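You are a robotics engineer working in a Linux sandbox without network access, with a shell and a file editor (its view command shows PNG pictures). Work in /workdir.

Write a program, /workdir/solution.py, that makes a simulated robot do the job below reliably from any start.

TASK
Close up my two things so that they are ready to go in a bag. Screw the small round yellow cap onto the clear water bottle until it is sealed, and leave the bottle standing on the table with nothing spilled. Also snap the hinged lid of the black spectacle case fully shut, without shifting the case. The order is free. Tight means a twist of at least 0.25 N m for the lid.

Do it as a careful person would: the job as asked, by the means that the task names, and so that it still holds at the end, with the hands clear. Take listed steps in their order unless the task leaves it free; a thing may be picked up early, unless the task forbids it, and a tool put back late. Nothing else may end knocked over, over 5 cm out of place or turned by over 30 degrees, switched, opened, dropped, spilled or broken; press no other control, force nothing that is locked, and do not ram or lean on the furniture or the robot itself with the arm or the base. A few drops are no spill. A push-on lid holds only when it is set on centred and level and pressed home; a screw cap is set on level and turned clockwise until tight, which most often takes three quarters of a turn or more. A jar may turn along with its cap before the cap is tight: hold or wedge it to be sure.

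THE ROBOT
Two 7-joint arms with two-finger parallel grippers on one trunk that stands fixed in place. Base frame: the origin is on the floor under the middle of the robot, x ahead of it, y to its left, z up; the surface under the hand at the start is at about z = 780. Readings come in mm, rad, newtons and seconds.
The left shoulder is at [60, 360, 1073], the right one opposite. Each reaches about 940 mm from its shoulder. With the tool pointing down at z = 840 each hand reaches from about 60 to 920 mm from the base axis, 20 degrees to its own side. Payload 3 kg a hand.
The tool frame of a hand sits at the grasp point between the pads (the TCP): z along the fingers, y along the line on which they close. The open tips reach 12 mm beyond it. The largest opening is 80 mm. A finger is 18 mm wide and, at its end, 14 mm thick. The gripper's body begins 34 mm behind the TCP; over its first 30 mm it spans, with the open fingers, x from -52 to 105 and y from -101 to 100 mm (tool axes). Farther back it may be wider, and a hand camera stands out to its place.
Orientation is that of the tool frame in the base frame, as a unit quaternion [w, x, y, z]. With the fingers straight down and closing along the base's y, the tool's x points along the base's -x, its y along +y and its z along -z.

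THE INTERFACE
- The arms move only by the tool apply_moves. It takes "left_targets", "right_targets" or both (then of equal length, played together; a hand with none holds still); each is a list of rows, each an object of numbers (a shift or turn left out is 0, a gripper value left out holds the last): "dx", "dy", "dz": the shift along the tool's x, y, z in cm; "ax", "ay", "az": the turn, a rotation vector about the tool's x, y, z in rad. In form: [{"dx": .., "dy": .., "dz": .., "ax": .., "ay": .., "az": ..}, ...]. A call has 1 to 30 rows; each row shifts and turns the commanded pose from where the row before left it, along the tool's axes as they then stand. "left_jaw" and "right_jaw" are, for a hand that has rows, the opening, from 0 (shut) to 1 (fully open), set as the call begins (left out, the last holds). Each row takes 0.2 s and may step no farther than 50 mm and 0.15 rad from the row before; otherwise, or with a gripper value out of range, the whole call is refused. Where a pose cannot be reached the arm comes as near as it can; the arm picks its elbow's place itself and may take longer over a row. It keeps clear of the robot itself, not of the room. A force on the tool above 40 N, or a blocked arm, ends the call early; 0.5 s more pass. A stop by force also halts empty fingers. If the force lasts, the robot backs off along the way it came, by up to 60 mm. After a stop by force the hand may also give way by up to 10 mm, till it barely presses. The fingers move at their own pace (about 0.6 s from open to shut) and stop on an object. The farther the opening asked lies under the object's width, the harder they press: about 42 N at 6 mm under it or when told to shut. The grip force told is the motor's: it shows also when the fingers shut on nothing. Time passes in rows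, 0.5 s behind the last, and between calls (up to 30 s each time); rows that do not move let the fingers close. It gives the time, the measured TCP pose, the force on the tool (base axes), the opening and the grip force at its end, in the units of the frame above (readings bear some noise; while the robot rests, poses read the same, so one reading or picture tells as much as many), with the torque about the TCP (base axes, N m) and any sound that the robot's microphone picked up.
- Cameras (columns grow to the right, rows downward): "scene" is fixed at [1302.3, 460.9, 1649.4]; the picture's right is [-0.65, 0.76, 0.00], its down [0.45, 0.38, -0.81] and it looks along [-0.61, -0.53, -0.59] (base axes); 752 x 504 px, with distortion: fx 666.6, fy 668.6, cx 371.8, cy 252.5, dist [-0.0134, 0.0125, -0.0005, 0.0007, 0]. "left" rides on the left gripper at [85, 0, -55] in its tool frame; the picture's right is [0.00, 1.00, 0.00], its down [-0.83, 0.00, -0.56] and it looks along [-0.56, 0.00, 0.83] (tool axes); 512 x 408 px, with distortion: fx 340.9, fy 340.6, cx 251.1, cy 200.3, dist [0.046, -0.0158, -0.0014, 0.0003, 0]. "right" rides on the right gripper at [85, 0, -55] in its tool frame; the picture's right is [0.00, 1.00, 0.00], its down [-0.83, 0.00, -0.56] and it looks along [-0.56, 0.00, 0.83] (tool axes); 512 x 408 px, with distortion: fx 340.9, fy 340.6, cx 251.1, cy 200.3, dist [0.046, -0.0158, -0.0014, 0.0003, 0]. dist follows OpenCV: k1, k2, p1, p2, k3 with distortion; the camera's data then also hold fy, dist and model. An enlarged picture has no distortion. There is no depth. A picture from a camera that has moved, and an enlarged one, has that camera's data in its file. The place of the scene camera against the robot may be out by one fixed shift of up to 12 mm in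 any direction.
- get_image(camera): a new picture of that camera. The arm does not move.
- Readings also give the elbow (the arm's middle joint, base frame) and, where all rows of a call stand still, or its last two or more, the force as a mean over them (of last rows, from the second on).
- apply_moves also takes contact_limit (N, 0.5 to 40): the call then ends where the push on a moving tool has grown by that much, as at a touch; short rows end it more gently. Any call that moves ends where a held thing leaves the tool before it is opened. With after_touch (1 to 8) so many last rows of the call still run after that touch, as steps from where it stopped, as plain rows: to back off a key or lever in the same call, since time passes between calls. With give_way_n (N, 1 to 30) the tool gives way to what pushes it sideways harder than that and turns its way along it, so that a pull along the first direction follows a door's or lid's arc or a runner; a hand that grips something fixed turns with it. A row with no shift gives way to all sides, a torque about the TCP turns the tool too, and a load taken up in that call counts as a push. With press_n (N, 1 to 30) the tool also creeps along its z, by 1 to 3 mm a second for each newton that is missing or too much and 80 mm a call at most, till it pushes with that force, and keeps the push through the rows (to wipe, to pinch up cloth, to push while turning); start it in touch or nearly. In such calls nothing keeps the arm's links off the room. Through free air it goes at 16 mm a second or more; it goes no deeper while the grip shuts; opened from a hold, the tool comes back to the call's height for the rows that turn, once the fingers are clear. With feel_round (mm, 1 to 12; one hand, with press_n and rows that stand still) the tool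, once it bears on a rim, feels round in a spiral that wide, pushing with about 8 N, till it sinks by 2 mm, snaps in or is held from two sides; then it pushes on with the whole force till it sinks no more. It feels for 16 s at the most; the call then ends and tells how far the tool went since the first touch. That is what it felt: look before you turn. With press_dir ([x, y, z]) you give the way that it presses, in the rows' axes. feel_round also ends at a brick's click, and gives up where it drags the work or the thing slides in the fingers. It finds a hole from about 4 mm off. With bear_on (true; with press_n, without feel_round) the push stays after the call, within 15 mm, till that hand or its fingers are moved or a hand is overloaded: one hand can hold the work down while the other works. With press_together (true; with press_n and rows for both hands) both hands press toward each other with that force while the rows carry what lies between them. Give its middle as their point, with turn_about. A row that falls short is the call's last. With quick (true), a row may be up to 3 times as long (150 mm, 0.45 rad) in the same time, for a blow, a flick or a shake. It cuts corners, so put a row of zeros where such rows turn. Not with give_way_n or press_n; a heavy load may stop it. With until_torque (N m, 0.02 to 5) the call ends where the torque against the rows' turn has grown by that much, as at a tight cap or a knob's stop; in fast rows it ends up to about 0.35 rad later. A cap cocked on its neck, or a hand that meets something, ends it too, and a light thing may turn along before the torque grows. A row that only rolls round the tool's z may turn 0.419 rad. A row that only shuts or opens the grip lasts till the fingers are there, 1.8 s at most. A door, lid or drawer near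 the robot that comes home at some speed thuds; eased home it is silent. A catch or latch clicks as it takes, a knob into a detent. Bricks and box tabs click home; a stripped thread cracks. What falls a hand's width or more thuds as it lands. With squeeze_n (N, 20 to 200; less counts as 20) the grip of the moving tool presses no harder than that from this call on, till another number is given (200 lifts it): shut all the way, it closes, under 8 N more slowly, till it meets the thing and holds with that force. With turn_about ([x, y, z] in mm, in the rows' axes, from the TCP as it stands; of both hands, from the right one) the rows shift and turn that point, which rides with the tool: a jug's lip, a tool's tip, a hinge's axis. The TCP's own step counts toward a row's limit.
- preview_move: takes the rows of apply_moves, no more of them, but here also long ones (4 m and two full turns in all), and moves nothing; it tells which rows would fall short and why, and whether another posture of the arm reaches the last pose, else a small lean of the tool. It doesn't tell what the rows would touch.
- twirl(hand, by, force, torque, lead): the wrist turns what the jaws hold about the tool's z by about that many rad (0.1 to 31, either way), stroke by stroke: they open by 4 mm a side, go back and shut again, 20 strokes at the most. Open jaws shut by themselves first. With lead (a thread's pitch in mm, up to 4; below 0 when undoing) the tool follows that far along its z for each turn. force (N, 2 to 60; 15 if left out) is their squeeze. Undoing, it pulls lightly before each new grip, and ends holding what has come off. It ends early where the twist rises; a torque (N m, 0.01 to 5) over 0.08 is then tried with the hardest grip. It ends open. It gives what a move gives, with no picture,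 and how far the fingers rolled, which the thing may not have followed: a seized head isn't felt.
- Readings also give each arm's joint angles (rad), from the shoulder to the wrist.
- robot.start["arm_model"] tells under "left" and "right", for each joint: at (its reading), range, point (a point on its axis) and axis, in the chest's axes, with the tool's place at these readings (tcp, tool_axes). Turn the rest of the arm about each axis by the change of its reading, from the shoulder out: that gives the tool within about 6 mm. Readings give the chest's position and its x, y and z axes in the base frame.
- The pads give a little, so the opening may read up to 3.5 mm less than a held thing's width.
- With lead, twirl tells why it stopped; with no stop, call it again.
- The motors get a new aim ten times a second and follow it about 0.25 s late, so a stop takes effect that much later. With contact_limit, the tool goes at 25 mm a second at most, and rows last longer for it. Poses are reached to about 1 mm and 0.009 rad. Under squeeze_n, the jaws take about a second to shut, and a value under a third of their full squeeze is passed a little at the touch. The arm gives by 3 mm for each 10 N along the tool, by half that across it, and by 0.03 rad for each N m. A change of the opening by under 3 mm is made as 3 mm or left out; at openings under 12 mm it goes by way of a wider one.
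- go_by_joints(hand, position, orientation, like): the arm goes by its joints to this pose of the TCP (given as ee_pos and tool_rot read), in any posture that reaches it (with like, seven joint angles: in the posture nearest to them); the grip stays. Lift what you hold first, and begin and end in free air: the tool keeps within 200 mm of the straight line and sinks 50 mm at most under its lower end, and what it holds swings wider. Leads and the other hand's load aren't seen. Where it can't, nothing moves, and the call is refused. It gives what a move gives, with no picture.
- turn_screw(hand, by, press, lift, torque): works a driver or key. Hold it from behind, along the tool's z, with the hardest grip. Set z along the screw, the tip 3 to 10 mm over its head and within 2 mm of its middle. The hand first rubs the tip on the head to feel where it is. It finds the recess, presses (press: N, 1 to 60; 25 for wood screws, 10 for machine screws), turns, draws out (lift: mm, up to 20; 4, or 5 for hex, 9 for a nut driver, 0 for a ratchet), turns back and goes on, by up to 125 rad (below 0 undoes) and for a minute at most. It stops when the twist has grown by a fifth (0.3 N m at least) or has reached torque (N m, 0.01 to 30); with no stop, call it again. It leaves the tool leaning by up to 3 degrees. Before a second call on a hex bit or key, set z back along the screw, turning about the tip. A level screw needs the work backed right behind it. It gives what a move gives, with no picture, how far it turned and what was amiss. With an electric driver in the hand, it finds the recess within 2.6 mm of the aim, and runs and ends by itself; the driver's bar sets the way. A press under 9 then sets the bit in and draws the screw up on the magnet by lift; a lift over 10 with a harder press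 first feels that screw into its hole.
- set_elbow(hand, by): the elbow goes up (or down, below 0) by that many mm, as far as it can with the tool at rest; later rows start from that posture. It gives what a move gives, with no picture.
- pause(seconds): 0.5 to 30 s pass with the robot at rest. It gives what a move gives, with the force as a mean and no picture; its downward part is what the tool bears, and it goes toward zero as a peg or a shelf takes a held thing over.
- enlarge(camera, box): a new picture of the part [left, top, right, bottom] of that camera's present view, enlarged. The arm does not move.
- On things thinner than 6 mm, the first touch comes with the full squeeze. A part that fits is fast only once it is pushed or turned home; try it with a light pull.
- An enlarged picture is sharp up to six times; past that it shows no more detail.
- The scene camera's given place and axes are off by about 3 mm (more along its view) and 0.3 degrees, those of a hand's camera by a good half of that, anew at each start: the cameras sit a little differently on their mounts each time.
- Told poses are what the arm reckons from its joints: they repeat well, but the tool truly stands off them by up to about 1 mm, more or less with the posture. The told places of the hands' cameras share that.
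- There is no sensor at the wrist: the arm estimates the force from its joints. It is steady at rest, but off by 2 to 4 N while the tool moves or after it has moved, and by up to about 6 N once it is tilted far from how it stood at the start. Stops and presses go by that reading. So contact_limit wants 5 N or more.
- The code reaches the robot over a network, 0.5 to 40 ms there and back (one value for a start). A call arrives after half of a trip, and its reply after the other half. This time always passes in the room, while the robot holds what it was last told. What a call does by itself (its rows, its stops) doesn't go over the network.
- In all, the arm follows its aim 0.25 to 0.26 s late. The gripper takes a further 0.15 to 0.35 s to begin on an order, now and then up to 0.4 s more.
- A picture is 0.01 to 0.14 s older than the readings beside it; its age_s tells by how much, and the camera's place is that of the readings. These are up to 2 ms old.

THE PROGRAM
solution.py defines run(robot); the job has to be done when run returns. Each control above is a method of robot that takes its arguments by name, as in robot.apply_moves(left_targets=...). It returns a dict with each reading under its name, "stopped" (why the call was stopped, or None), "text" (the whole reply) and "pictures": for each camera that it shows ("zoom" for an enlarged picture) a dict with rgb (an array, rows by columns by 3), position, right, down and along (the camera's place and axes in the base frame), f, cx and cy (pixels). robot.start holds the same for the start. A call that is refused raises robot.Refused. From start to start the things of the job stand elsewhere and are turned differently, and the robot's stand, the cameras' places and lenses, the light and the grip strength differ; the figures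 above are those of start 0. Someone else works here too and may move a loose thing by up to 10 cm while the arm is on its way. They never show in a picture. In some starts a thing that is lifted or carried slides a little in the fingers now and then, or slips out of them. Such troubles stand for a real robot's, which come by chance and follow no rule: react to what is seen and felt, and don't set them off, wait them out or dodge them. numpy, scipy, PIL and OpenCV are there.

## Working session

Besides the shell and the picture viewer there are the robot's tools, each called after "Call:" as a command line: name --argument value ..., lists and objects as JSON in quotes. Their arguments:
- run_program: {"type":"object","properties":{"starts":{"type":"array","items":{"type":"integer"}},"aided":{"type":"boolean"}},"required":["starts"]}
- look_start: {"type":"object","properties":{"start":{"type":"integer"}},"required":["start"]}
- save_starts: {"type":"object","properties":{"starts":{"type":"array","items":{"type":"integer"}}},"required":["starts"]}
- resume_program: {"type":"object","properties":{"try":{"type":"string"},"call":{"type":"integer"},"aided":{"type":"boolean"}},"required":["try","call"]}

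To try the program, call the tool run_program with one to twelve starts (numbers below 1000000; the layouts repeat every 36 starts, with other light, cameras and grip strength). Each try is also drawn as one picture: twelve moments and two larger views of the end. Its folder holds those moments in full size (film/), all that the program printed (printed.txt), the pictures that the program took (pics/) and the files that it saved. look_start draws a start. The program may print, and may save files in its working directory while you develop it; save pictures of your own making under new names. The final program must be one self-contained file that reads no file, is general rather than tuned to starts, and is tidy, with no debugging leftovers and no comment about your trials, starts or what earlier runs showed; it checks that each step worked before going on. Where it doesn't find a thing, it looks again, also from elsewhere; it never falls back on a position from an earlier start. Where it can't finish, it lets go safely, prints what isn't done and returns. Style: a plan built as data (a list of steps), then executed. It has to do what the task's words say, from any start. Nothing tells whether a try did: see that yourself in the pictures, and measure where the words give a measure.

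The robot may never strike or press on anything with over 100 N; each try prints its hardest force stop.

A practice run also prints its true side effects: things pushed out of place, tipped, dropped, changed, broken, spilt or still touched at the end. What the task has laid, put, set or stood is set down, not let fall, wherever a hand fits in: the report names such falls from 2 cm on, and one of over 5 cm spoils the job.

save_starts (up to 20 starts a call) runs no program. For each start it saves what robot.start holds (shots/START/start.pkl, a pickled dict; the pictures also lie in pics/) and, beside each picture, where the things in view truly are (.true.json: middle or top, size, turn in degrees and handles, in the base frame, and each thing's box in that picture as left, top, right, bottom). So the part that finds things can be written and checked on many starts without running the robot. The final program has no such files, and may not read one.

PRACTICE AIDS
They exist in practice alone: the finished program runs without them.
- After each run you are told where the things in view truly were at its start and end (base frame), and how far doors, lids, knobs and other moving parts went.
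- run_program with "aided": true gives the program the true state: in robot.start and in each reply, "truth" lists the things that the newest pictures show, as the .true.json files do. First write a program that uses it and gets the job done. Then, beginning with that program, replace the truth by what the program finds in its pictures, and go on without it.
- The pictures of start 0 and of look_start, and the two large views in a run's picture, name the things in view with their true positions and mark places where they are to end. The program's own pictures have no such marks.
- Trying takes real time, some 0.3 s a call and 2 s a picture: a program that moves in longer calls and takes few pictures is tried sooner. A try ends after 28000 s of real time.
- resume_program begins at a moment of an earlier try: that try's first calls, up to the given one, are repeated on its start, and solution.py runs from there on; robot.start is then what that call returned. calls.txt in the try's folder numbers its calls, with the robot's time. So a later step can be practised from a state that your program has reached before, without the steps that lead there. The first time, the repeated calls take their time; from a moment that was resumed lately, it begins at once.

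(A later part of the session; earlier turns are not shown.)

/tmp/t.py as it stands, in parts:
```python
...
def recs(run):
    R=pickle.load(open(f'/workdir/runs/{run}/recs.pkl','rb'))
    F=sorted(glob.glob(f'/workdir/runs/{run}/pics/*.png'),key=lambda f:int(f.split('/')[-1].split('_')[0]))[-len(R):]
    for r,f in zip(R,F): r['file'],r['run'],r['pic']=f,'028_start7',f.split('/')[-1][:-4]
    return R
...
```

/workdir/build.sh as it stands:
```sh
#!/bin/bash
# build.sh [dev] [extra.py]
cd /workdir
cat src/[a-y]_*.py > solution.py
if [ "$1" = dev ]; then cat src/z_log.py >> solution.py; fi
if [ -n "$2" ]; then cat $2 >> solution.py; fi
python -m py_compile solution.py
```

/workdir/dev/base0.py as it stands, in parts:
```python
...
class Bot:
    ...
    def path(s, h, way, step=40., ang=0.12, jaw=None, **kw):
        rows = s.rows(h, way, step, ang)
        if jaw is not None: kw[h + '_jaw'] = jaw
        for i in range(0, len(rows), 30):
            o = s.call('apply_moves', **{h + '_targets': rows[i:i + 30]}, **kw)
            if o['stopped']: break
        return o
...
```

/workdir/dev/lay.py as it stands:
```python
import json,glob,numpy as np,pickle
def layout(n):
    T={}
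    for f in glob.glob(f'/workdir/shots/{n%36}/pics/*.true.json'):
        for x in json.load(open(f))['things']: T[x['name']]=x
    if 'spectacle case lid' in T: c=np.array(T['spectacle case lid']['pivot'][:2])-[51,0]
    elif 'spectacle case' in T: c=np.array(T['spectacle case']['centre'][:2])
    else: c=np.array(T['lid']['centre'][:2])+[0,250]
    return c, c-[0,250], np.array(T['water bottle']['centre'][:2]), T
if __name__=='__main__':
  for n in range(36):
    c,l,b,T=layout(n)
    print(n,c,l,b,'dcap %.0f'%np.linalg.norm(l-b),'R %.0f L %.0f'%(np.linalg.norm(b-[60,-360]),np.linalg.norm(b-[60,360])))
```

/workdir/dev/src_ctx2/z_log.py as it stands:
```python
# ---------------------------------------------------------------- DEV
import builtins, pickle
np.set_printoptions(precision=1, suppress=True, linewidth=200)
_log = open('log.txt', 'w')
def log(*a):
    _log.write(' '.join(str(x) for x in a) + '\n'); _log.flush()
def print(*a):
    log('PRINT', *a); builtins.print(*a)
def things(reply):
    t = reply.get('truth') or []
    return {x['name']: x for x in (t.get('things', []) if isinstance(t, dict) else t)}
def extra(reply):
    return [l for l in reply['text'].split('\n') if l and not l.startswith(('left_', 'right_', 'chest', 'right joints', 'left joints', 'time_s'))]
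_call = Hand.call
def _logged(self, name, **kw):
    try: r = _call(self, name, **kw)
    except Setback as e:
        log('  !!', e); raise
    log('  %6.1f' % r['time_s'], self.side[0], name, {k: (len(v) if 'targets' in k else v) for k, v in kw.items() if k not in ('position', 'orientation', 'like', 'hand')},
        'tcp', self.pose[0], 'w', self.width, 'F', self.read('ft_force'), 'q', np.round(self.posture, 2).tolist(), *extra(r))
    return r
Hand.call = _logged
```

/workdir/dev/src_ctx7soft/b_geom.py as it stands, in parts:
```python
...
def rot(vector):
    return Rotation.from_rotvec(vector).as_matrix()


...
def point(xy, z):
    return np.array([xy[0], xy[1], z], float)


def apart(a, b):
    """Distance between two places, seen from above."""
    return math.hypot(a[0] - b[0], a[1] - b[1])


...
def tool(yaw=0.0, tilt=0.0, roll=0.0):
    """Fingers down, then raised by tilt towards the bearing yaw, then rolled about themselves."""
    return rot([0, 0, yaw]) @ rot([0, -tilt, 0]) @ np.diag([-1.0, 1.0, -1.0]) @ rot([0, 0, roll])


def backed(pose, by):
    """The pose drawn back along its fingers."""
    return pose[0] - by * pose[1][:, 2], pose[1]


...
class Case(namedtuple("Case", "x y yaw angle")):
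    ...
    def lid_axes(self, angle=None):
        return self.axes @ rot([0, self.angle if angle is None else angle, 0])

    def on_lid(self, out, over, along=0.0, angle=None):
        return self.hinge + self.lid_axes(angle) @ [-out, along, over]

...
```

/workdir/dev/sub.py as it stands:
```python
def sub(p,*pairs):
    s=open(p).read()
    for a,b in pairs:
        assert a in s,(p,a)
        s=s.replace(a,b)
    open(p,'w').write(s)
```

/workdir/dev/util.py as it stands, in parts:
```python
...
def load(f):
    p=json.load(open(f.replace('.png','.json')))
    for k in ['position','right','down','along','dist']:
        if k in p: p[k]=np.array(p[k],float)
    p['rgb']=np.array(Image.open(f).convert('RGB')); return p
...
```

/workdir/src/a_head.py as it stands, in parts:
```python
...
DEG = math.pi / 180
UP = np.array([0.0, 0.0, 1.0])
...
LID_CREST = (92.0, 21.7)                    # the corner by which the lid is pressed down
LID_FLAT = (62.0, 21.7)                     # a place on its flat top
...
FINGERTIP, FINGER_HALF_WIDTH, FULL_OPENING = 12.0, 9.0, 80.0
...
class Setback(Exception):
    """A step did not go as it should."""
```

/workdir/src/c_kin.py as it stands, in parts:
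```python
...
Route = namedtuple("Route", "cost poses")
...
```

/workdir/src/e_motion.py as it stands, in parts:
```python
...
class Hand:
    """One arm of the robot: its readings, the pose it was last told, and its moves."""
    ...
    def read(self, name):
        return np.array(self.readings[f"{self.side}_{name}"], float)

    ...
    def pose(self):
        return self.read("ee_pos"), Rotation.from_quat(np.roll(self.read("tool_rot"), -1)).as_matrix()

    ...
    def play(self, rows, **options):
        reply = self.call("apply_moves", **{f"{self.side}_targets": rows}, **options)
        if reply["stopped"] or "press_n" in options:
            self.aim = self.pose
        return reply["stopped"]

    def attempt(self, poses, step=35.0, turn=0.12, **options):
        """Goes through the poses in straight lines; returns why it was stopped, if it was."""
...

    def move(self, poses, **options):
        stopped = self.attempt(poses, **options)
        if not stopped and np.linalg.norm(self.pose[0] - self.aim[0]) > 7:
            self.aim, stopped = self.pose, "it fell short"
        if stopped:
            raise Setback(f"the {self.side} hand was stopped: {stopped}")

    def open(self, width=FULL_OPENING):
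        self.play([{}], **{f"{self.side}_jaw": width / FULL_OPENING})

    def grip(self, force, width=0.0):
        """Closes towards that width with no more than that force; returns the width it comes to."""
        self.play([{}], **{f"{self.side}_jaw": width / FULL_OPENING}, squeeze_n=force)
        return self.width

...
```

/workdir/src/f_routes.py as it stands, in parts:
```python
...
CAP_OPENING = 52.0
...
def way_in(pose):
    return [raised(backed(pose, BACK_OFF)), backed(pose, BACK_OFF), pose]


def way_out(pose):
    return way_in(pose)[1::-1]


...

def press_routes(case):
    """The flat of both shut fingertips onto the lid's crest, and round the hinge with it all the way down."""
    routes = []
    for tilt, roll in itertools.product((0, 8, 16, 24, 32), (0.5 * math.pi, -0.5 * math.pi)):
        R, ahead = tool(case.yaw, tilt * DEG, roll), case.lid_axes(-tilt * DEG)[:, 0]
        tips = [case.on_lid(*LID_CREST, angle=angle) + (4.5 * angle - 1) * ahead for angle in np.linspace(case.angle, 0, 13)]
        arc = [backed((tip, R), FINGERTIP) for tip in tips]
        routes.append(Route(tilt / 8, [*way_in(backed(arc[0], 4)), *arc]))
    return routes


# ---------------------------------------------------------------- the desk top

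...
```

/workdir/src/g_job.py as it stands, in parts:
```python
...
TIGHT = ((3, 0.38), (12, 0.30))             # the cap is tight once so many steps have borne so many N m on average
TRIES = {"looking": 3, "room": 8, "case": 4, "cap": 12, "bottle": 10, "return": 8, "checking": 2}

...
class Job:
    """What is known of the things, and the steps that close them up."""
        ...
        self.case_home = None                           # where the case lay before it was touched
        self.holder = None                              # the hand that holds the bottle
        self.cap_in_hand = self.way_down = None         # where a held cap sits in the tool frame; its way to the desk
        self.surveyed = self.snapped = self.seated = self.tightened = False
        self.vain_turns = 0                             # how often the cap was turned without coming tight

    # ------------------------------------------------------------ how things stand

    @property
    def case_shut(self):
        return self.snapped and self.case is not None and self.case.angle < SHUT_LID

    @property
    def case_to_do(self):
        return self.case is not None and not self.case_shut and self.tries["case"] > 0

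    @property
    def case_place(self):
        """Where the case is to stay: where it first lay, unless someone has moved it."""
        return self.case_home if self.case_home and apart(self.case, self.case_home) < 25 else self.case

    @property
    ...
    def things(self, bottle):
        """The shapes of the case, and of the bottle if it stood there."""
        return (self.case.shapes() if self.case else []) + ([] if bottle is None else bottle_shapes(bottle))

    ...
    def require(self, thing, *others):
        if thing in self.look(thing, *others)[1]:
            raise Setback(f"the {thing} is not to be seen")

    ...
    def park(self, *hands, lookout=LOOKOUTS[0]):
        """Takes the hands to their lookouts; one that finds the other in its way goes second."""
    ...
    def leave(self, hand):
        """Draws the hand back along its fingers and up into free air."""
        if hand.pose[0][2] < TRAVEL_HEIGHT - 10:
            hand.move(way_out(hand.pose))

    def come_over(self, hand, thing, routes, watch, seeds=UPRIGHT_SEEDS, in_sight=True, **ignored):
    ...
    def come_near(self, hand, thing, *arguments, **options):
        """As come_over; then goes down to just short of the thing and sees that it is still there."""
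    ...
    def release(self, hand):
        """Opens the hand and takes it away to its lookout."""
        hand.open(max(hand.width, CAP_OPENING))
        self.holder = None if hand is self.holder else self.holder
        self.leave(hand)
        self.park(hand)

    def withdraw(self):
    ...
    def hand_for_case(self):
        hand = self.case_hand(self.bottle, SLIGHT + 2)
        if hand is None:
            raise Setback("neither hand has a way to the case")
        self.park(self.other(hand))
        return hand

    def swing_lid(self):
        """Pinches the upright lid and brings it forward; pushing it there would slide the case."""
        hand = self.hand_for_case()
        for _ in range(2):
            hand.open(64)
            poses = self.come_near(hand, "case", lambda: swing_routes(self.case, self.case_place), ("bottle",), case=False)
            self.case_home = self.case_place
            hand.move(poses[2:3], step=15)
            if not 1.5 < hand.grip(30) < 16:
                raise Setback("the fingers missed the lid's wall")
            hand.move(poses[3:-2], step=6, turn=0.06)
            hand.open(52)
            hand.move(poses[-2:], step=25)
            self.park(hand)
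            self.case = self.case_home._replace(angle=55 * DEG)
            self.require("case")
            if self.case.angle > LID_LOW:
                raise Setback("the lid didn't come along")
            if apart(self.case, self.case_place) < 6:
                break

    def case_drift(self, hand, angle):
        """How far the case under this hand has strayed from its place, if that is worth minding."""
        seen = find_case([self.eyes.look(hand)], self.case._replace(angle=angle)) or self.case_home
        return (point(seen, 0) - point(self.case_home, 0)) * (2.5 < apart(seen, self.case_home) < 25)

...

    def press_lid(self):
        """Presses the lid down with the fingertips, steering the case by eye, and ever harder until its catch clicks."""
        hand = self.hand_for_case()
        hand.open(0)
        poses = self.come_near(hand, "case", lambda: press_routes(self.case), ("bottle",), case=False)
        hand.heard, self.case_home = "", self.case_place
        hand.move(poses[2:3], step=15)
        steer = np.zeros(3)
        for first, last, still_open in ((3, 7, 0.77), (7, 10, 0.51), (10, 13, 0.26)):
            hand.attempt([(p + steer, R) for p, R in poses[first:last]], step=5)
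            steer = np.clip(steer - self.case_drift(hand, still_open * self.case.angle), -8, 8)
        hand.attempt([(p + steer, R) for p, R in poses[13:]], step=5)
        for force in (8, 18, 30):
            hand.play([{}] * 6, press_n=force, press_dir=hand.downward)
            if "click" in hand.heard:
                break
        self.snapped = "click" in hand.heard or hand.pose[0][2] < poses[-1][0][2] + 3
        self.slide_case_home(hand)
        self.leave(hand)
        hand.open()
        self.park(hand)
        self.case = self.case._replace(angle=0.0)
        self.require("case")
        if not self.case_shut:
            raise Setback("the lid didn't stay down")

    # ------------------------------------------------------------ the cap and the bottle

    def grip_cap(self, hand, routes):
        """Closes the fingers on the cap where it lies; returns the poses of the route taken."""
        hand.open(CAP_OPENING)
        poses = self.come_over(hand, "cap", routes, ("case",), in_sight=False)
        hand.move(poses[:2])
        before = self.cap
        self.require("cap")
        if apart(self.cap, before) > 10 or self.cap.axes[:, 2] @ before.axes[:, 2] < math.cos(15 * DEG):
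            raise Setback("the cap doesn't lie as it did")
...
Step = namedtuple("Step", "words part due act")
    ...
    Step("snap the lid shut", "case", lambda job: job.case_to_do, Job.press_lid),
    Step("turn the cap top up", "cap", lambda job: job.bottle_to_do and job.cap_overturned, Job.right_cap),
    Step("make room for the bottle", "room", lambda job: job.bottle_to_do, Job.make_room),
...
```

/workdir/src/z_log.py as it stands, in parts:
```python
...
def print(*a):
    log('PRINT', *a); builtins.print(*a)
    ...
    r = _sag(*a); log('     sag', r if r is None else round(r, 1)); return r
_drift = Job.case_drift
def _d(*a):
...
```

```bash
cd /workdir && python - <<'E'
import sys,re; sys.path.insert(0,'dev')
from sub import sub
s=open('src/f_routes.py').read()
a=s.index('def press_routes'); b=s.index('# ---------------------------------------------------------------- the desk top')
s=s[:a]+'''def press_tools(case):
    """(tilt, rotation) of tools that close across the hinge, upright or leaning towards it."""
    return [(tilt * DEG, tool(case.yaw, tilt * DEG, roll * DEG)) for tilt in (0, 8, 16, 24, 32) for roll in (90, -90)]


def press_routes(case):
    """The flat of both shut fingertips onto the lid's crest, and round the hinge with it all the way down."""
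    routes = []
    for tilt, R in press_tools(case):
        tips = [case.on_lid(*LID_CREST, angle=angle) + (4.5 * angle - 1) * case.lid_axes(-tilt)[:, 0]
                for angle in np.linspace(case.angle, 0, 13)]
        arc = [backed((tip, R), FINGERTIP) for tip in tips]
        routes.append(Route(7 * tilt, [*way_in(backed(arc[0], 4)), *arc]))
    return routes


def slide_routes(case):
    """The shut fingertips to just over the flat of the shut lid."""
    return [Route(7 * tilt, way_in(backed((case.on_lid(*LID_FLAT, angle=0.0), R), FINGERTIP + 4 + 14 * tilt)))
            for tilt, R in press_tools(case)]


'''+s[b:]
open('src/f_routes.py','w').write(s)
s=open('src/g_job.py').read()
a=s.index('    def case_drift'); b=s.index('    # ------------------------------------------------------------ the cap and the bottle')
s=s[:a]+'''    def press_lid(self):
        """Presses the lid down with the fingertips, and ever harder until its catch clicks."""
        hand = self.hand_for_case()
        hand.open(0)
        poses = self.come_near(hand, "case", lambda: press_routes(self.case), ("bottle",), case=False)
        hand.heard, self.case_home = "", self.case_place
        hand.move(poses[2:3], step=15)
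        hand.attempt(poses[3:], step=5)
        for force in (8, 18, 30):
            hand.play([{}] * 4, press_n=force, press_dir=hand.downward)
            over = hand.pose[0][2] - poses[-1][0][2]
            if "click" in hand.heard or over < -5:
                break
        self.snapped = "click" in hand.heard or abs(over) < 3
        self.release(hand)
        self.case = self.case._replace(angle=0.0)
        self.require("case")
        if not self.case_shut:
            raise Setback("the lid didn't stay down")

    def slide_case(self):
        """Draws the shut case back to its place by the flat of its lid."""
        hand = self.hand_for_case()
        hand.open(0)
        poses = self.come_near(hand, "case", lambda: slide_routes(self.case), ("bottle",), case=False)
        if self.case_strayed:
            hand.move(poses[2:], step=15)
            hand.play([{}] * 4, press_n=8, press_dir=hand.downward)
            back = point(self.case_home, 0) - point(self.case, 0)
            hand.attempt([(hand.aim[0] + back, hand.aim[1])], step=1.5, press_n=8, press_dir=hand.downward)
        self.release(hand)
        self.require("case")
        if self.case_strayed:
            raise Setback("the case still doesn't lie where it did")

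'''+s[b:]
open('src/g_job.py','w').write(s)
sub('src/g_job.py',
('''    @property
    def capped(self):''','''    @property
    def case_strayed(self):
        return apart(self.case, self.case_place) > 5

    @property
    def capped(self):'''),
('''            if apart(self.case, self.case_place) < 6:
''','''            if not self.case_strayed:
'''),
('''    Step("turn the cap top up"''','''    Step("slide the case back", "nudging", lambda job: job.case_shut and job.case_strayed, Job.slide_case),
    Step("turn the cap top up"'''),
('"case": 4, ','"case": 4, "nudging": 2, '),
('''        """Opens the hand and takes it away to its lookout."""
        hand.open(max(hand.width, CAP_OPENING))
        self.holder = None if hand is self.holder else self.holder
        self.leave(hand)
        self.park(hand)
''','''        """Lets go and takes the hand away to its lookout; shut fingers stay shut until they are in free air."""
        if 1 < hand.width < CAP_OPENING:
            hand.open(CAP_OPENING)
        self.holder = None if hand is self.holder else self.holder
        self.leave(hand)
        hand.open()
        self.park(hand)
'''),
('''            hand.move(way_out(hand.pose))
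''','''            hand.move(way_out(hand.pose), within=15)
'''))
sub('src/e_motion.py',
('''    def move(self, poses, **options):
        stopped = self.attempt(poses, **options)
        if not stopped and np.linalg.norm(self.pose[0] - self.aim[0]) > 7:
            self.aim, stopped = self.pose, "it fell short"
''','''    def move(self, poses, within=7.0, **options):
        stopped = self.attempt(poses, **options)
        if not stopped and np.linalg.norm(self.pose[0] - self.aim[0]) > within:
            self.aim, stopped = self.pose, "it fell short"
'''))
s=open('src/z_log.py').read()
a=s.index('_drift = '); b=s.index('_wind = ')
open('src/z_log.py','w').write(s[:a]+s[b:])
E
grep -n "hand.open()" src/g_job.py; grep -n "press_n" runs/052_start1015/log.txt | head -3 | cut -c1-150; ./build.sh dev
```

```text
194:        hand.open()
307:        hand.open()
457:        hand.open()
85:    72.8 l apply_moves {'left_targets': 6, 'press_n': 8, 'press_dir': [0.13917310096006538, -1.3973602461745313e-17, 0.99026806874157]} tcp [757.7 
88:    74.8 l apply_moves {'left_targets': 7, 'press_n': 8, 'press_dir': [0.14199127792150126, 1.0000090000811951e-05, 0.989867908811179]} tcp [767.1 
126:   107.8 r apply_moves {'right_targets': 8, 'press_n': 8, 'press_dir': [0.4694715627858907, -1.343006017703406e-17, 0.8829475928589269]} tcp [ 696
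```

```bash
cd /workdir && python - <<'E'
import sys,re; sys.path.insert(0,'dev')
from sub import sub
sub('src/g_job.py',
('''            hand.open(CAP_OPENING)
        self.holder = None if''','''            hand.open(FULL_OPENING if hand is self.holder else CAP_OPENING)
        self.holder = None if'''),
('''        hand.open()
        self.park(hand)

    def make_room''','''        self.release(hand)

    def make_room'''))
E
./build.sh dev
```

```text
(no output)
```

Call:
run_program --starts '[1009]' --aided true

```text
start 1009: the program ran to its end; ended at 644 s after 740 calls; force stops 0; side effects: water broken; picture: runs/059_start1009/film.png
truly, at the start (base frame, mm): water bottle middle [865.0, -58.0, 886.0], turned -62.0 degrees; spectacle case lid middle [866.0, 200.0, 848.0], turned to 100.0 degrees (shut 0.0, open 100.0); spectacle case middle [791.0, 200.0, 790.0], turned -90.0 degrees
truly, at the end (base frame, mm): water bottle middle [696.0, 60.0, 886.0], turned -28.0 degrees; spectacle case lid middle [793.0, 200.0, 817.0], turned to -0.0 degrees (shut 0.0, open 100.0)
truly, parts that move: spectacle case lid turns from 0 (shut) to 100 (open) degrees: 100 at the start, -0 to 100 on the way, -0 at the end; spray bottle trigger turns from 0 (shut) to 20 (open) degrees: -0 at the start, -0 to -0 on the way, -0 at the end; kitchen scale tare button slides from 0 (shut) to 2 (open) mm: -0 at the start, -0 to -0 on the way, -0 at the end; middle table drawer slides from 0 (shut) to 330 (open) mm: 0 at the start, 0 to 0 on the way, 0 at the end; poetry book cover turns from 0 (shut) to 180 (open) degrees: -0 at the start, -0 to -0 on the way, -0 at the end; left table drawer slides from 0 (shut) to 330 (open) mm: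 0 at the start, 0 to 0 on the way, 0 at the end
Could not hold the bottle: the fingers missed the bottle's shoulder.
Could not hold the bottle: the fingers missed the bottle's shoulder.
Could not hold the bottle: the fingers missed the bottle's shoulder.
Could not hold the bottle: the fingers missed the bottle's shoulder.
Could not hold the bottle: the fingers missed the bottle's shoulder.
Could not hold the bottle: the fingers missed the bottle's shoulder.
Could not hold the bottle: the fingers missed the bottle's shoulder.
Could not hold the bottle: the fingers missed the bottle's shoulder.
Could not hold the bottle: the fingers missed the bottle's shoulder.
Could not hold the bottle: the fingers missed the bottle's shoulder.
Could not put the bottle back: the fingers missed the bottle's neck.
Could not put the bottle back: the fingers missed the bottle's neck.
Could not put the bottle back: the fingers missed the bottle's neck.
Could not put the bottle back: the fingers missed the bottle's neck.
Could not put the bottle back: the fingers missed the bottle's neck.
Could not slide the case back: the case still doesn't lie where it did.
Could not put the bottle back: the fingers missed the bottle's neck.
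Could not put the bottle back: the fingers missed the bottle's neck.
Could not put the bottle back: the fingers missed the bottle's neck.
Could not check the result: the bottle is not sealed; the bottle is not back where it stood.
Could not check the result: the bottle is not sealed; the bottle is not back where it stood.
Not done: the bottle is not sealed; the bottle is not back where it stood.
```

```bash
cd /workdir && python dev/sm.py 059 1; python dev/tw.py 059
```

```text
1009 L1 carry-r snap :click hold :crack, crack lh29.6/33.0 [Could not hold the bottle: the fingers missed the bottle's shoulder.] lh26.5/41.2 [Could not hold the bottle: the fingers missed the bottle's shoulder.] lh24.4/40.8 [Could not hold the bottle: the fingers missed the bottle's shoulder.] lh22.9/40.2 [Could not hold the bottle: the fingers missed the bottle's shoulder.] lh22.6/41.1 [Could not hold the bottle: the fingers missed the bottle's shoulder.] lh22.4/40.3 [Could not hold the bottle: the fingers missed the bottle's shoulder.] lh22.4/41.4 [Could not hold the bottle: the fingers missed the bottle's shoulder.] lh22.6/41.4 [Could not hold the bottle: the fingers missed the bottle's shoulder.] lh22.4/40.9 [Could not hold the bottle: the fingers missed the bottle's shoulder.] lh22.2/41.3 [Could not hold the bottle: the fingers missed the bottle's shoulder.] carry-l [Could not put the bottle back: the fingers missed the bottle's neck.] carry-l [Could not put the bottle back: the fingers missed the bottle's neck.] carry-l [Could not put the bottle back: the fingers missed the bottle's neck.] carry-l [Could not put the bottle back: the fingers missed the bottle's neck.] carry-l [Could not put the bottle back: the fingers missed the bottle's neck.] [Could not slide the case back: the case still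 doesn't lie where it did.] carry-l [Could not put the bottle back: the fingers missed the bottle's neck.] carry-l [Could not put the bottle back: the fingers missed the bottle's neck.] carry-l [Could not put the bottle back: the fingers missed the bottle's neck.] [Could not check the result: the bottle is not sealed; the bottle is not back where it stood.] [Could not check the result: the bottle is not sealed; the bottle is not back where it stood.] [Not done: the bottle is not sealed; the bottle is not back where it stood.] [('bring the', [0.0, 0.0], -90.0), ('snap the ', [0.0, 1.0], -91.0)]
```

```bash
cd /workdir && awk '/STEP hold the bottle/{c++} c==1' runs/059_start1009/log.txt | head -24 | cut -c1-330; grep -h "hold the bottle" -A9 runs/051_start1017/log.txt runs/052_start1015/log.txt | grep "squeeze_n" | cut -c1-220; python - <<'E'
import pickle
R=pickle.load(open('/workdir/runs/059_start1009/recs.pkl','rb'))
print([(r['n'],r['step'][:8],r['cam'][0]) for r in R if r['step'].startswith('hold')][:12])
E
```

```text
STEP hold the bottle
   106.1 l apply_moves {'left_targets': 1, 'left_jaw': 1.0} tcp [ 449.8  274.8 1299.9] w 80.0 g 0.1 F [ 1.1 -0.5 -0.4] q [0.22, -0.57, -0.02, 2.08, 0.04, 1.46, -0.3] Tz -0.08 0.15
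   109.8 l go_by_joints {} tcp [ 658.9   83.4 1067.8] w 80.0 g 0.2 F [ 3.1 -1.1 -0.3] q [0.29, 0.21, -0.03, 2.18, 2.2, 1.08, -2.55] Tz -0.56 0.06
     truth r B [[688.0, 33.0, 886.0], -58.0, 0] cap [[791.0, -50.0, 786.0], -90.0, 0] case [[793.0, 200.0, 790.0], -91.0, 0] L [[793.0, 200.0, 817.0], -0.0]
  LOOK ('bottle', 'case', 'cap') missing [] case [797.4 207.6  -6.4  -5.7] bottle [691.1  32.9] cap [794.3 -50.1 786.5   0.    0. ] cpu 0.3
   111.6 l apply_moves {'left_targets': 5} tcp [661.3  84.9 952.6] w 80.0 g 0.0 F [3.2 0.6 0.9] q [0.27, 0.45, -0.03, 2.15, 2.27, 1.21, -2.73] Tz -0.79 0.07
     truth r B [[688.0, 33.0, 886.0], -58.0, 0] cap [[791.0, -50.0, 786.0], -90.0, 0] case [[793.0, 200.0, 790.0], -91.0, 0] L [[793.0, 200.0, 817.0], -0.0]
  LOOK ('bottle',) missing [] case [797.4 207.6  -6.4  -5.7] bottle [690.9  32.9] cap [794.3 -50.1 786.5   0.    0. ] cpu 0.1
   113.5 l apply_moves {'left_targets': 6} tcp [689.3  36.9 952.1] w 80.0 g 0.1 F [ 3.1  0.5 -0.1] q [0.32, 0.54, 0.0, 2.0, 2.32, 1.13, -2.71] Tz -0.7 0.09
   115.3 l apply_moves {'left_targets': 1, 'left_jaw': 0.0, 'squeeze_n': 60} tcp [688.8  37.1 952.4] w 29.6 g 33.0 F [3.3 0.1 0. ] q [0.32, 0.54, 0.0, 2.0, 2.32, 1.13, -2.72] Tz -0.73 0.1 heard: crack, crack
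  cpu 1.3
PRINT Could not hold the bottle: the fingers missed the bottle's shoulder.
   116.4 l apply_moves {'left_targets': 1, 'left_jaw': 0.65} tcp [688.8  37.1 952.4] w 51.5 g 0.0 F [ 3.5  0.4 -0.3] q [0.32, 0.54, 0.0, 2.0, 2.32, 1.13, -2.72] Tz -0.73 0.09
   118.1 l apply_moves {'left_targets': 6} tcp [ 661.2   84.5 1068.2] w 51.5 g 0.1 F [ 3.9 -0.9 -0.8] q [0.28, 0.21, -0.02, 2.17, 2.21, 1.06, -2.56] Tz -0.75 0.11
   119.2 l apply_moves {'left_targets': 1, 'left_jaw': 1.0} tcp [ 661.2   84.5 1068.1] w 79.6 g 0.1 F [ 3.8 -0.6 -0.8] q [0.28, 0.21, -0.02, 2.17, 2.21, 1.06, -2.56] Tz -0.7 0.13
   122.9 l go_by_joints {} tcp [ 450.1  275.3 1300.6] w 79.6 g 0.1 F [ 0.3 -2.5 -1.2] q [0.22, -0.57, -0.02, 2.08, 0.04, 1.46, -0.3] Tz -0.07 -0.01
   123.7 r apply_moves {'right_targets': 1, 'right_jaw': 1.0} tcp [ 450.  -275.  1299.8] w 80.0 g 0.0 F [ 0.8  1.3 -1.4] q [0.23, -0.57, -0.03, 2.08, 0.04, 1.46, -0.3] Tz -0.09 -0.01
STEP find the things
     truth l B [[688.0, 33.0, 886.0], -58.0, 0] L [[793.0, 200.0, 817.0], -0.0]
     truth r B [[688.0, 33.0, 886.0], -58.0, 0] L [[793.0, 200.0, 817.0], -0.0]
  LOOK ('bottle', 'case', 'cap') missing [] case [797.8 202.3  -2.   -5.4] bottle [693.2  35.5] cap [794.3 -50.1 786.5   0.    0. ] cpu 0.6
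  cpu 0.6
STEP make room to work
  cpu 0.9
    61.3 l apply_moves {'left_targets': 1, 'left_jaw': 0.0, 'squeeze_n': 60} tcp [615.9  84.9 952.5] w 41.9 g 40.9 F [-0.3  0.2  3.1] q [0.22, 0.37, 0.03, 2.3, 2.28, 1.24, -2.8] Tz 0.03 0.0
    92.2 l apply_moves {'left_targets': 1, 'left_jaw': 0.0, 'squeeze_n': 60} tcp [696.8  79.6 952.2] w 41.2 g 32.1 F [ 0.5 -4.3 -3.2] q [0.18, 0.61, -0.01, 1.89, 1.93, 1.32, -2.55] Tz 0.07 -0.11
   140.1 r apply_moves {'right_targets': 1, 'right_jaw': 0.0, 'squeeze_n': 60} tcp [697.4  72.7 951.6] w 36.9 g 26.8 F [-0.4 -0.9 -2.4] q [0.32, 0.83, 0.06, 1.52, 1.8, 1.28, -2.39] Tz 0.14 0.1
[(96, 'hold the', 'r'), (97, 'hold the', 'r'), (98, 'hold the', 'r'), (100, 'hold the', 'r'), (101, 'hold the', 'r'), (129, 'hold the', 'r'), (130, 'hold the', 'r'), (131, 'hold the', 'r'), (133, 'hold the', 'r'), (134, 'hold the', 'r'), (162, 'hold the', 'r'), (163, 'hold the', 'r')]
```

View /workdir/runs/059_start1009/film.png

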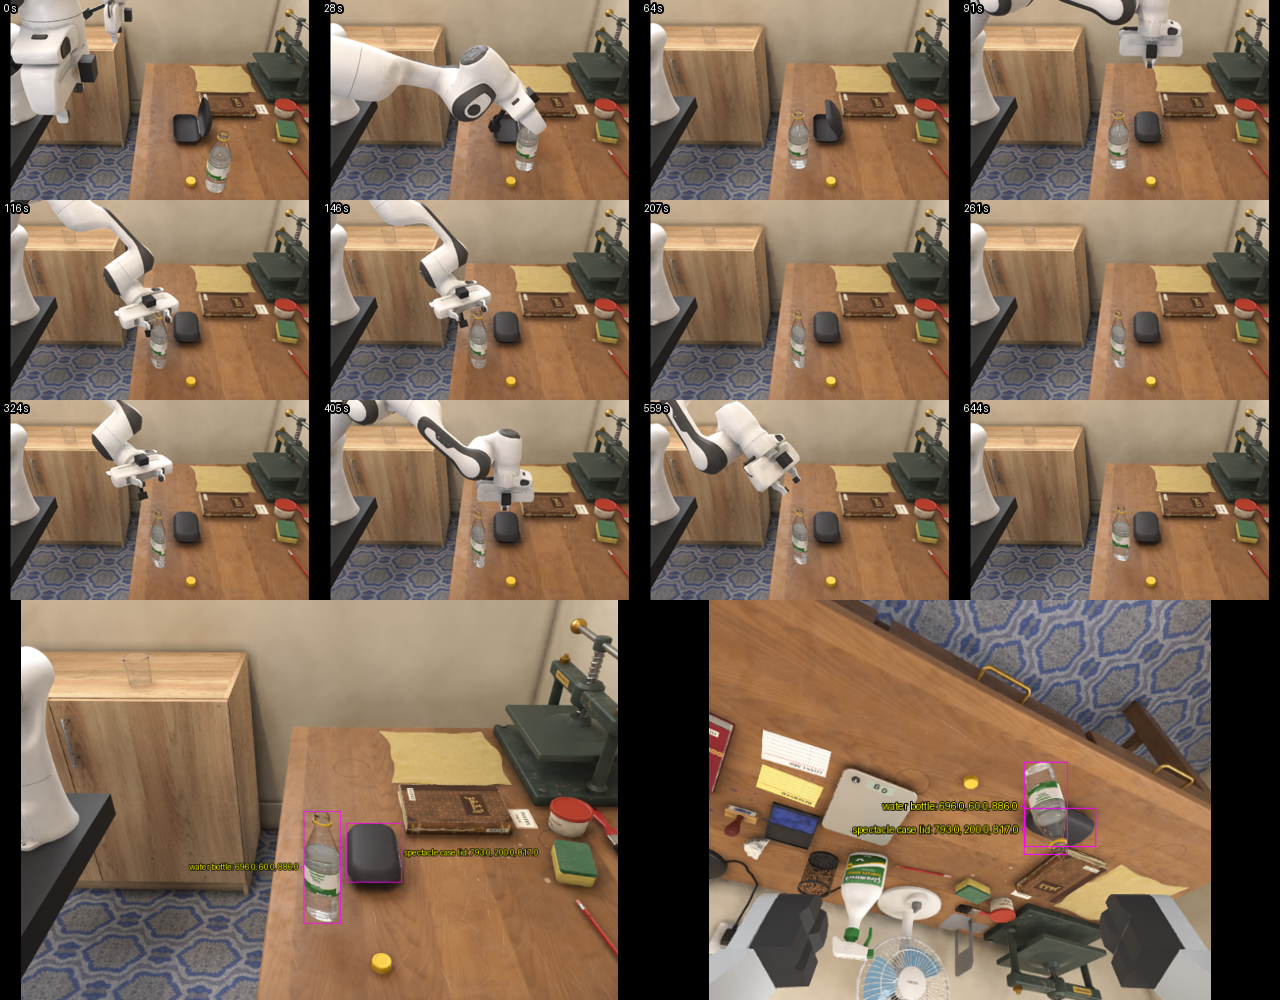

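```bash
cd /workdir; cat > /tmp/x2.py <<'E'
def run(robot):
    s=robot.start; rd=dict(s); L=Hand('left',robot,rd); R=tool(-60*DEG,math.pi/2)
    print(L.pose[1], R); b=np.array([688.,33.]); p0=L.pose
    R=p0[1]
    for z in (974,970,966,963,960,958,956,954,953,952):
        L.move([(point(L.aim[0],z),R),backed((point(b,z),R),4)],step=10)
        o=[]
        for f in (20,60):
            L.heard=''; L.grip(f); L.play([{}]*3); o.append((L.width,float(L.read('grip_force')),L.heard))
        T=things(robot.get_image(camera='right')).get('water bottle')
        print(z,L.pose[0],o,T['centre'],T['yaw'],T['tilt']); L.open(70)
E
./build.sh dev /tmp/x2.py
```

```text
(no output)
```

Call:
resume_program --try "059_start1009" --call 101 --aided true

```text
start 1009: the program ran to its end; ended at 197 s after 70 calls; force stops 0; side effects: water broken; picture: runs/060_start1009/film.png
truly, at the start (base frame, mm): water bottle middle [865.0, -58.0, 886.0], turned -62.0 degrees; spectacle case lid middle [866.0, 200.0, 848.0], turned to 100.0 degrees (shut 0.0, open 100.0); spectacle case middle [791.0, 200.0, 790.0], turned -90.0 degrees
truly, at the end (base frame, mm): water bottle middle [687.0, 33.0, 886.0], turned -58.0 degrees; spectacle case lid middle [793.0, 200.0, 817.0], turned to -0.0 degrees (shut 0.0, open 100.0); lid middle [791.0, -50.0, 786.0], turned -90.0 degrees; spectacle case middle [793.0, 200.0, 790.0], turned -91.0 degrees; middle table drawer middle [798.0, -75.0, 657.0], slid to 0.0 (shut 0.0, open 330.0); kitchen scale tare button middle [894.0, -275.0, 799.0], slid to -0.0 (shut 0.0, open 2.0); kitchen scale middle [980.0, -220.0, 789.0], turned -90.0 degrees
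truly, parts that move: spectacle case lid turns from 0 (shut) to 100 (open) degrees: 100 at the start, -0 to 100 on the way, -0 at the end; kitchen scale tare button slides from 0 (shut) to 2 (open) mm: -0 at the start, -0 to -0 on the way, -0 at the end; middle table drawer slides from 0 (shut) to 330 (open) mm: 0 at the start, 0 to 0 on the way, 0 at the end; poetry book cover turns from 0 (shut) to 180 (open) degrees: -0 at the start, -0 to -0 on the way, -0 at the end; left table drawer slides from 0 (shut) to 330 (open) mm: 0 at the start, 0 to 0 on the way, 0 at the end
[[ 0.   0.9  0.5]
 [ 0.   0.5 -0.9]
 [-1.   0.  -0. ]] [[-0.   0.9  0.5]
 [ 0.   0.5 -0.9]
 [-1.   0.  -0. ]]
974 [685.9  35.8 973.9] [(27.3, 20.4, ''), (27.0, 39.7, '')] [688.0, 33.0, 887.0] -58.0 0
970 [686.   35.7 970. ] [(29.9, 20.1, ''), (29.6, 39.4, '')] [688.0, 33.0, 887.0] -58.0 0
966 [685.9  36.  965.5] [(33.0, 20.8, ''), (32.8, 40.1, '')] [688.0, 33.0, 887.0] -58.0 0
963 [685.9  35.8 962.8] [(35.0, 19.4, ''), (34.7, 39.5, '')] [688.0, 33.0, 887.0] -58.0 0
960 [685.8  35.8 959.1] [(34.1, 17.6, ''), (24.1, 32.8, 'heard: crack')] [688.0, 33.0, 887.0] -58.0 0
958 [685.7  35.7 957.1] [(26.0, 17.3, ''), (24.4, 34.3, '')] [687.0, 33.0, 886.0] -58.0 0
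956 [685.7  36.  955.1] [(26.5, 16.8, ''), (25.0, 34.1, '')] [687.0, 33.0, 887.0] -58.0 0
954 [685.4  36.1 953.3] [(26.9, 16.8, ''), (25.4, 35.0, '')] [687.0, 33.0, 887.0] -58.0 0
953 [685.9  36.1 952.3] [(26.9, 17.4, ''), (25.5, 35.5, '')] [687.0, 33.0, 886.0] -58.0 0
952 [685.6  36.1 951.5] [(27.3, 16.5, ''), (25.9, 35.2, '')] [687.0, 33.0, 886.0] -58.0 0
```

```bash
cd /workdir && cat > /tmp/x2.py <<'E'
def run(robot):
    s=robot.start; rd=dict(s); L=Hand('left',robot,rd)
    b=np.array([688.,33.]); R0=L.pose[1]
    for z in (972,968,965,963,962,961,960,958,955,952,948):
        o=[]
        for short,yaw in ((4,0),(8,0),(0,0),(4,11),(4,22)):
            R=rot(yaw*DEG*UP)@R0
            L.move([(point(L.aim[0],z),L.aim[1]),backed((point(b,z),R),short)],step=10)
            L.heard=''; L.grip(20); o.append('%.1f/%.0f%s'%(L.width,float(L.read('grip_force')),L.heard)); L.open(60)
        print(z,'%.1f'%L.pose[0][2],*o)
        if 'crack' in ''.join(o): break
E
./build.sh dev /tmp/x2.py
```

```text
(no output)
```

Call:
resume_program --try "059_start1009" --call 101

```text
start 1009: the program ran to its end; ended at 344 s after 165 calls; force stops 0; side effects: none; picture: runs/061_start1009/film.png
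truly, at the start (base frame, mm): water bottle middle [865.0, -58.0, 886.0], turned -62.0 degrees; spectacle case lid middle [866.0, 200.0, 848.0], turned to 100.0 degrees (shut 0.0, open 100.0); spectacle case middle [791.0, 200.0, 790.0], turned -90.0 degrees
truly, at the end (base frame, mm): water bottle middle [687.0, 34.0, 886.0], turned -60.0 degrees; spectacle case lid middle [793.0, 200.0, 817.0], turned to -0.0 degrees (shut 0.0, open 100.0); lid middle [791.0, -50.0, 786.0], turned -90.0 degrees; spectacle case middle [793.0, 200.0, 790.0], turned -91.0 degrees; middle table drawer middle [798.0, -75.0, 657.0], slid to 0.0 (shut 0.0, open 330.0); kitchen scale tare button middle [894.0, -275.0, 799.0], slid to -0.0 (shut 0.0, open 2.0); kitchen scale middle [980.0, -220.0, 789.0], turned -90.0 degrees
truly, parts that move: spectacle case lid turns from 0 (shut) to 100 (open) degrees: 100 at the start, -0 to 100 on the way, -0 at the end; middle table drawer slides from 0 (shut) to 330 (open) mm: 0 at the start, 0 to 0 on the way, 0 at the end; poetry book cover turns from 0 (shut) to 180 (open) degrees: -0 at the start, -0 to -0 on the way, -0 at the end; kitchen scale tare button slides from 0 (shut) to 2 (open) mm: -0 at the start, -0 to -0 on the way, -0 at the end
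972 971.1 28.6/20 29.2/18 28.7/20 28.7/20 28.9/20
968 966.9 32.0/20 31.9/21 32.1/21 31.9/21 31.7/21
965 964.5 34.1/18 33.8/21 33.7/20 33.5/20 33.5/20
963 962.4 35.6/20 35.5/20 35.4/20 35.0/18 34.8/19
962 961.0 35.5/19 35.0/16 35.8/20 35.6/21 35.8/20
961 960.2 34.1/19 34.5/18 36.7/20 36.3/20 36.4/20
960 959.1 35.0/17 34.7/19 37.2/21 36.9/21 37.1/20
958 957.4 35.6/20 36.1/15 38.0/20 37.4/21 38.0/21
955 954.3 37.4/20 36.7/18 40.0/18 39.8/19 39.9/20
952 951.4 38.9/17 38.5/20 41.0/16 41.3/21 41.7/21
948 947.2 41.1/20 41.0/18 44.2/17 40.6/15 44.5/21
```

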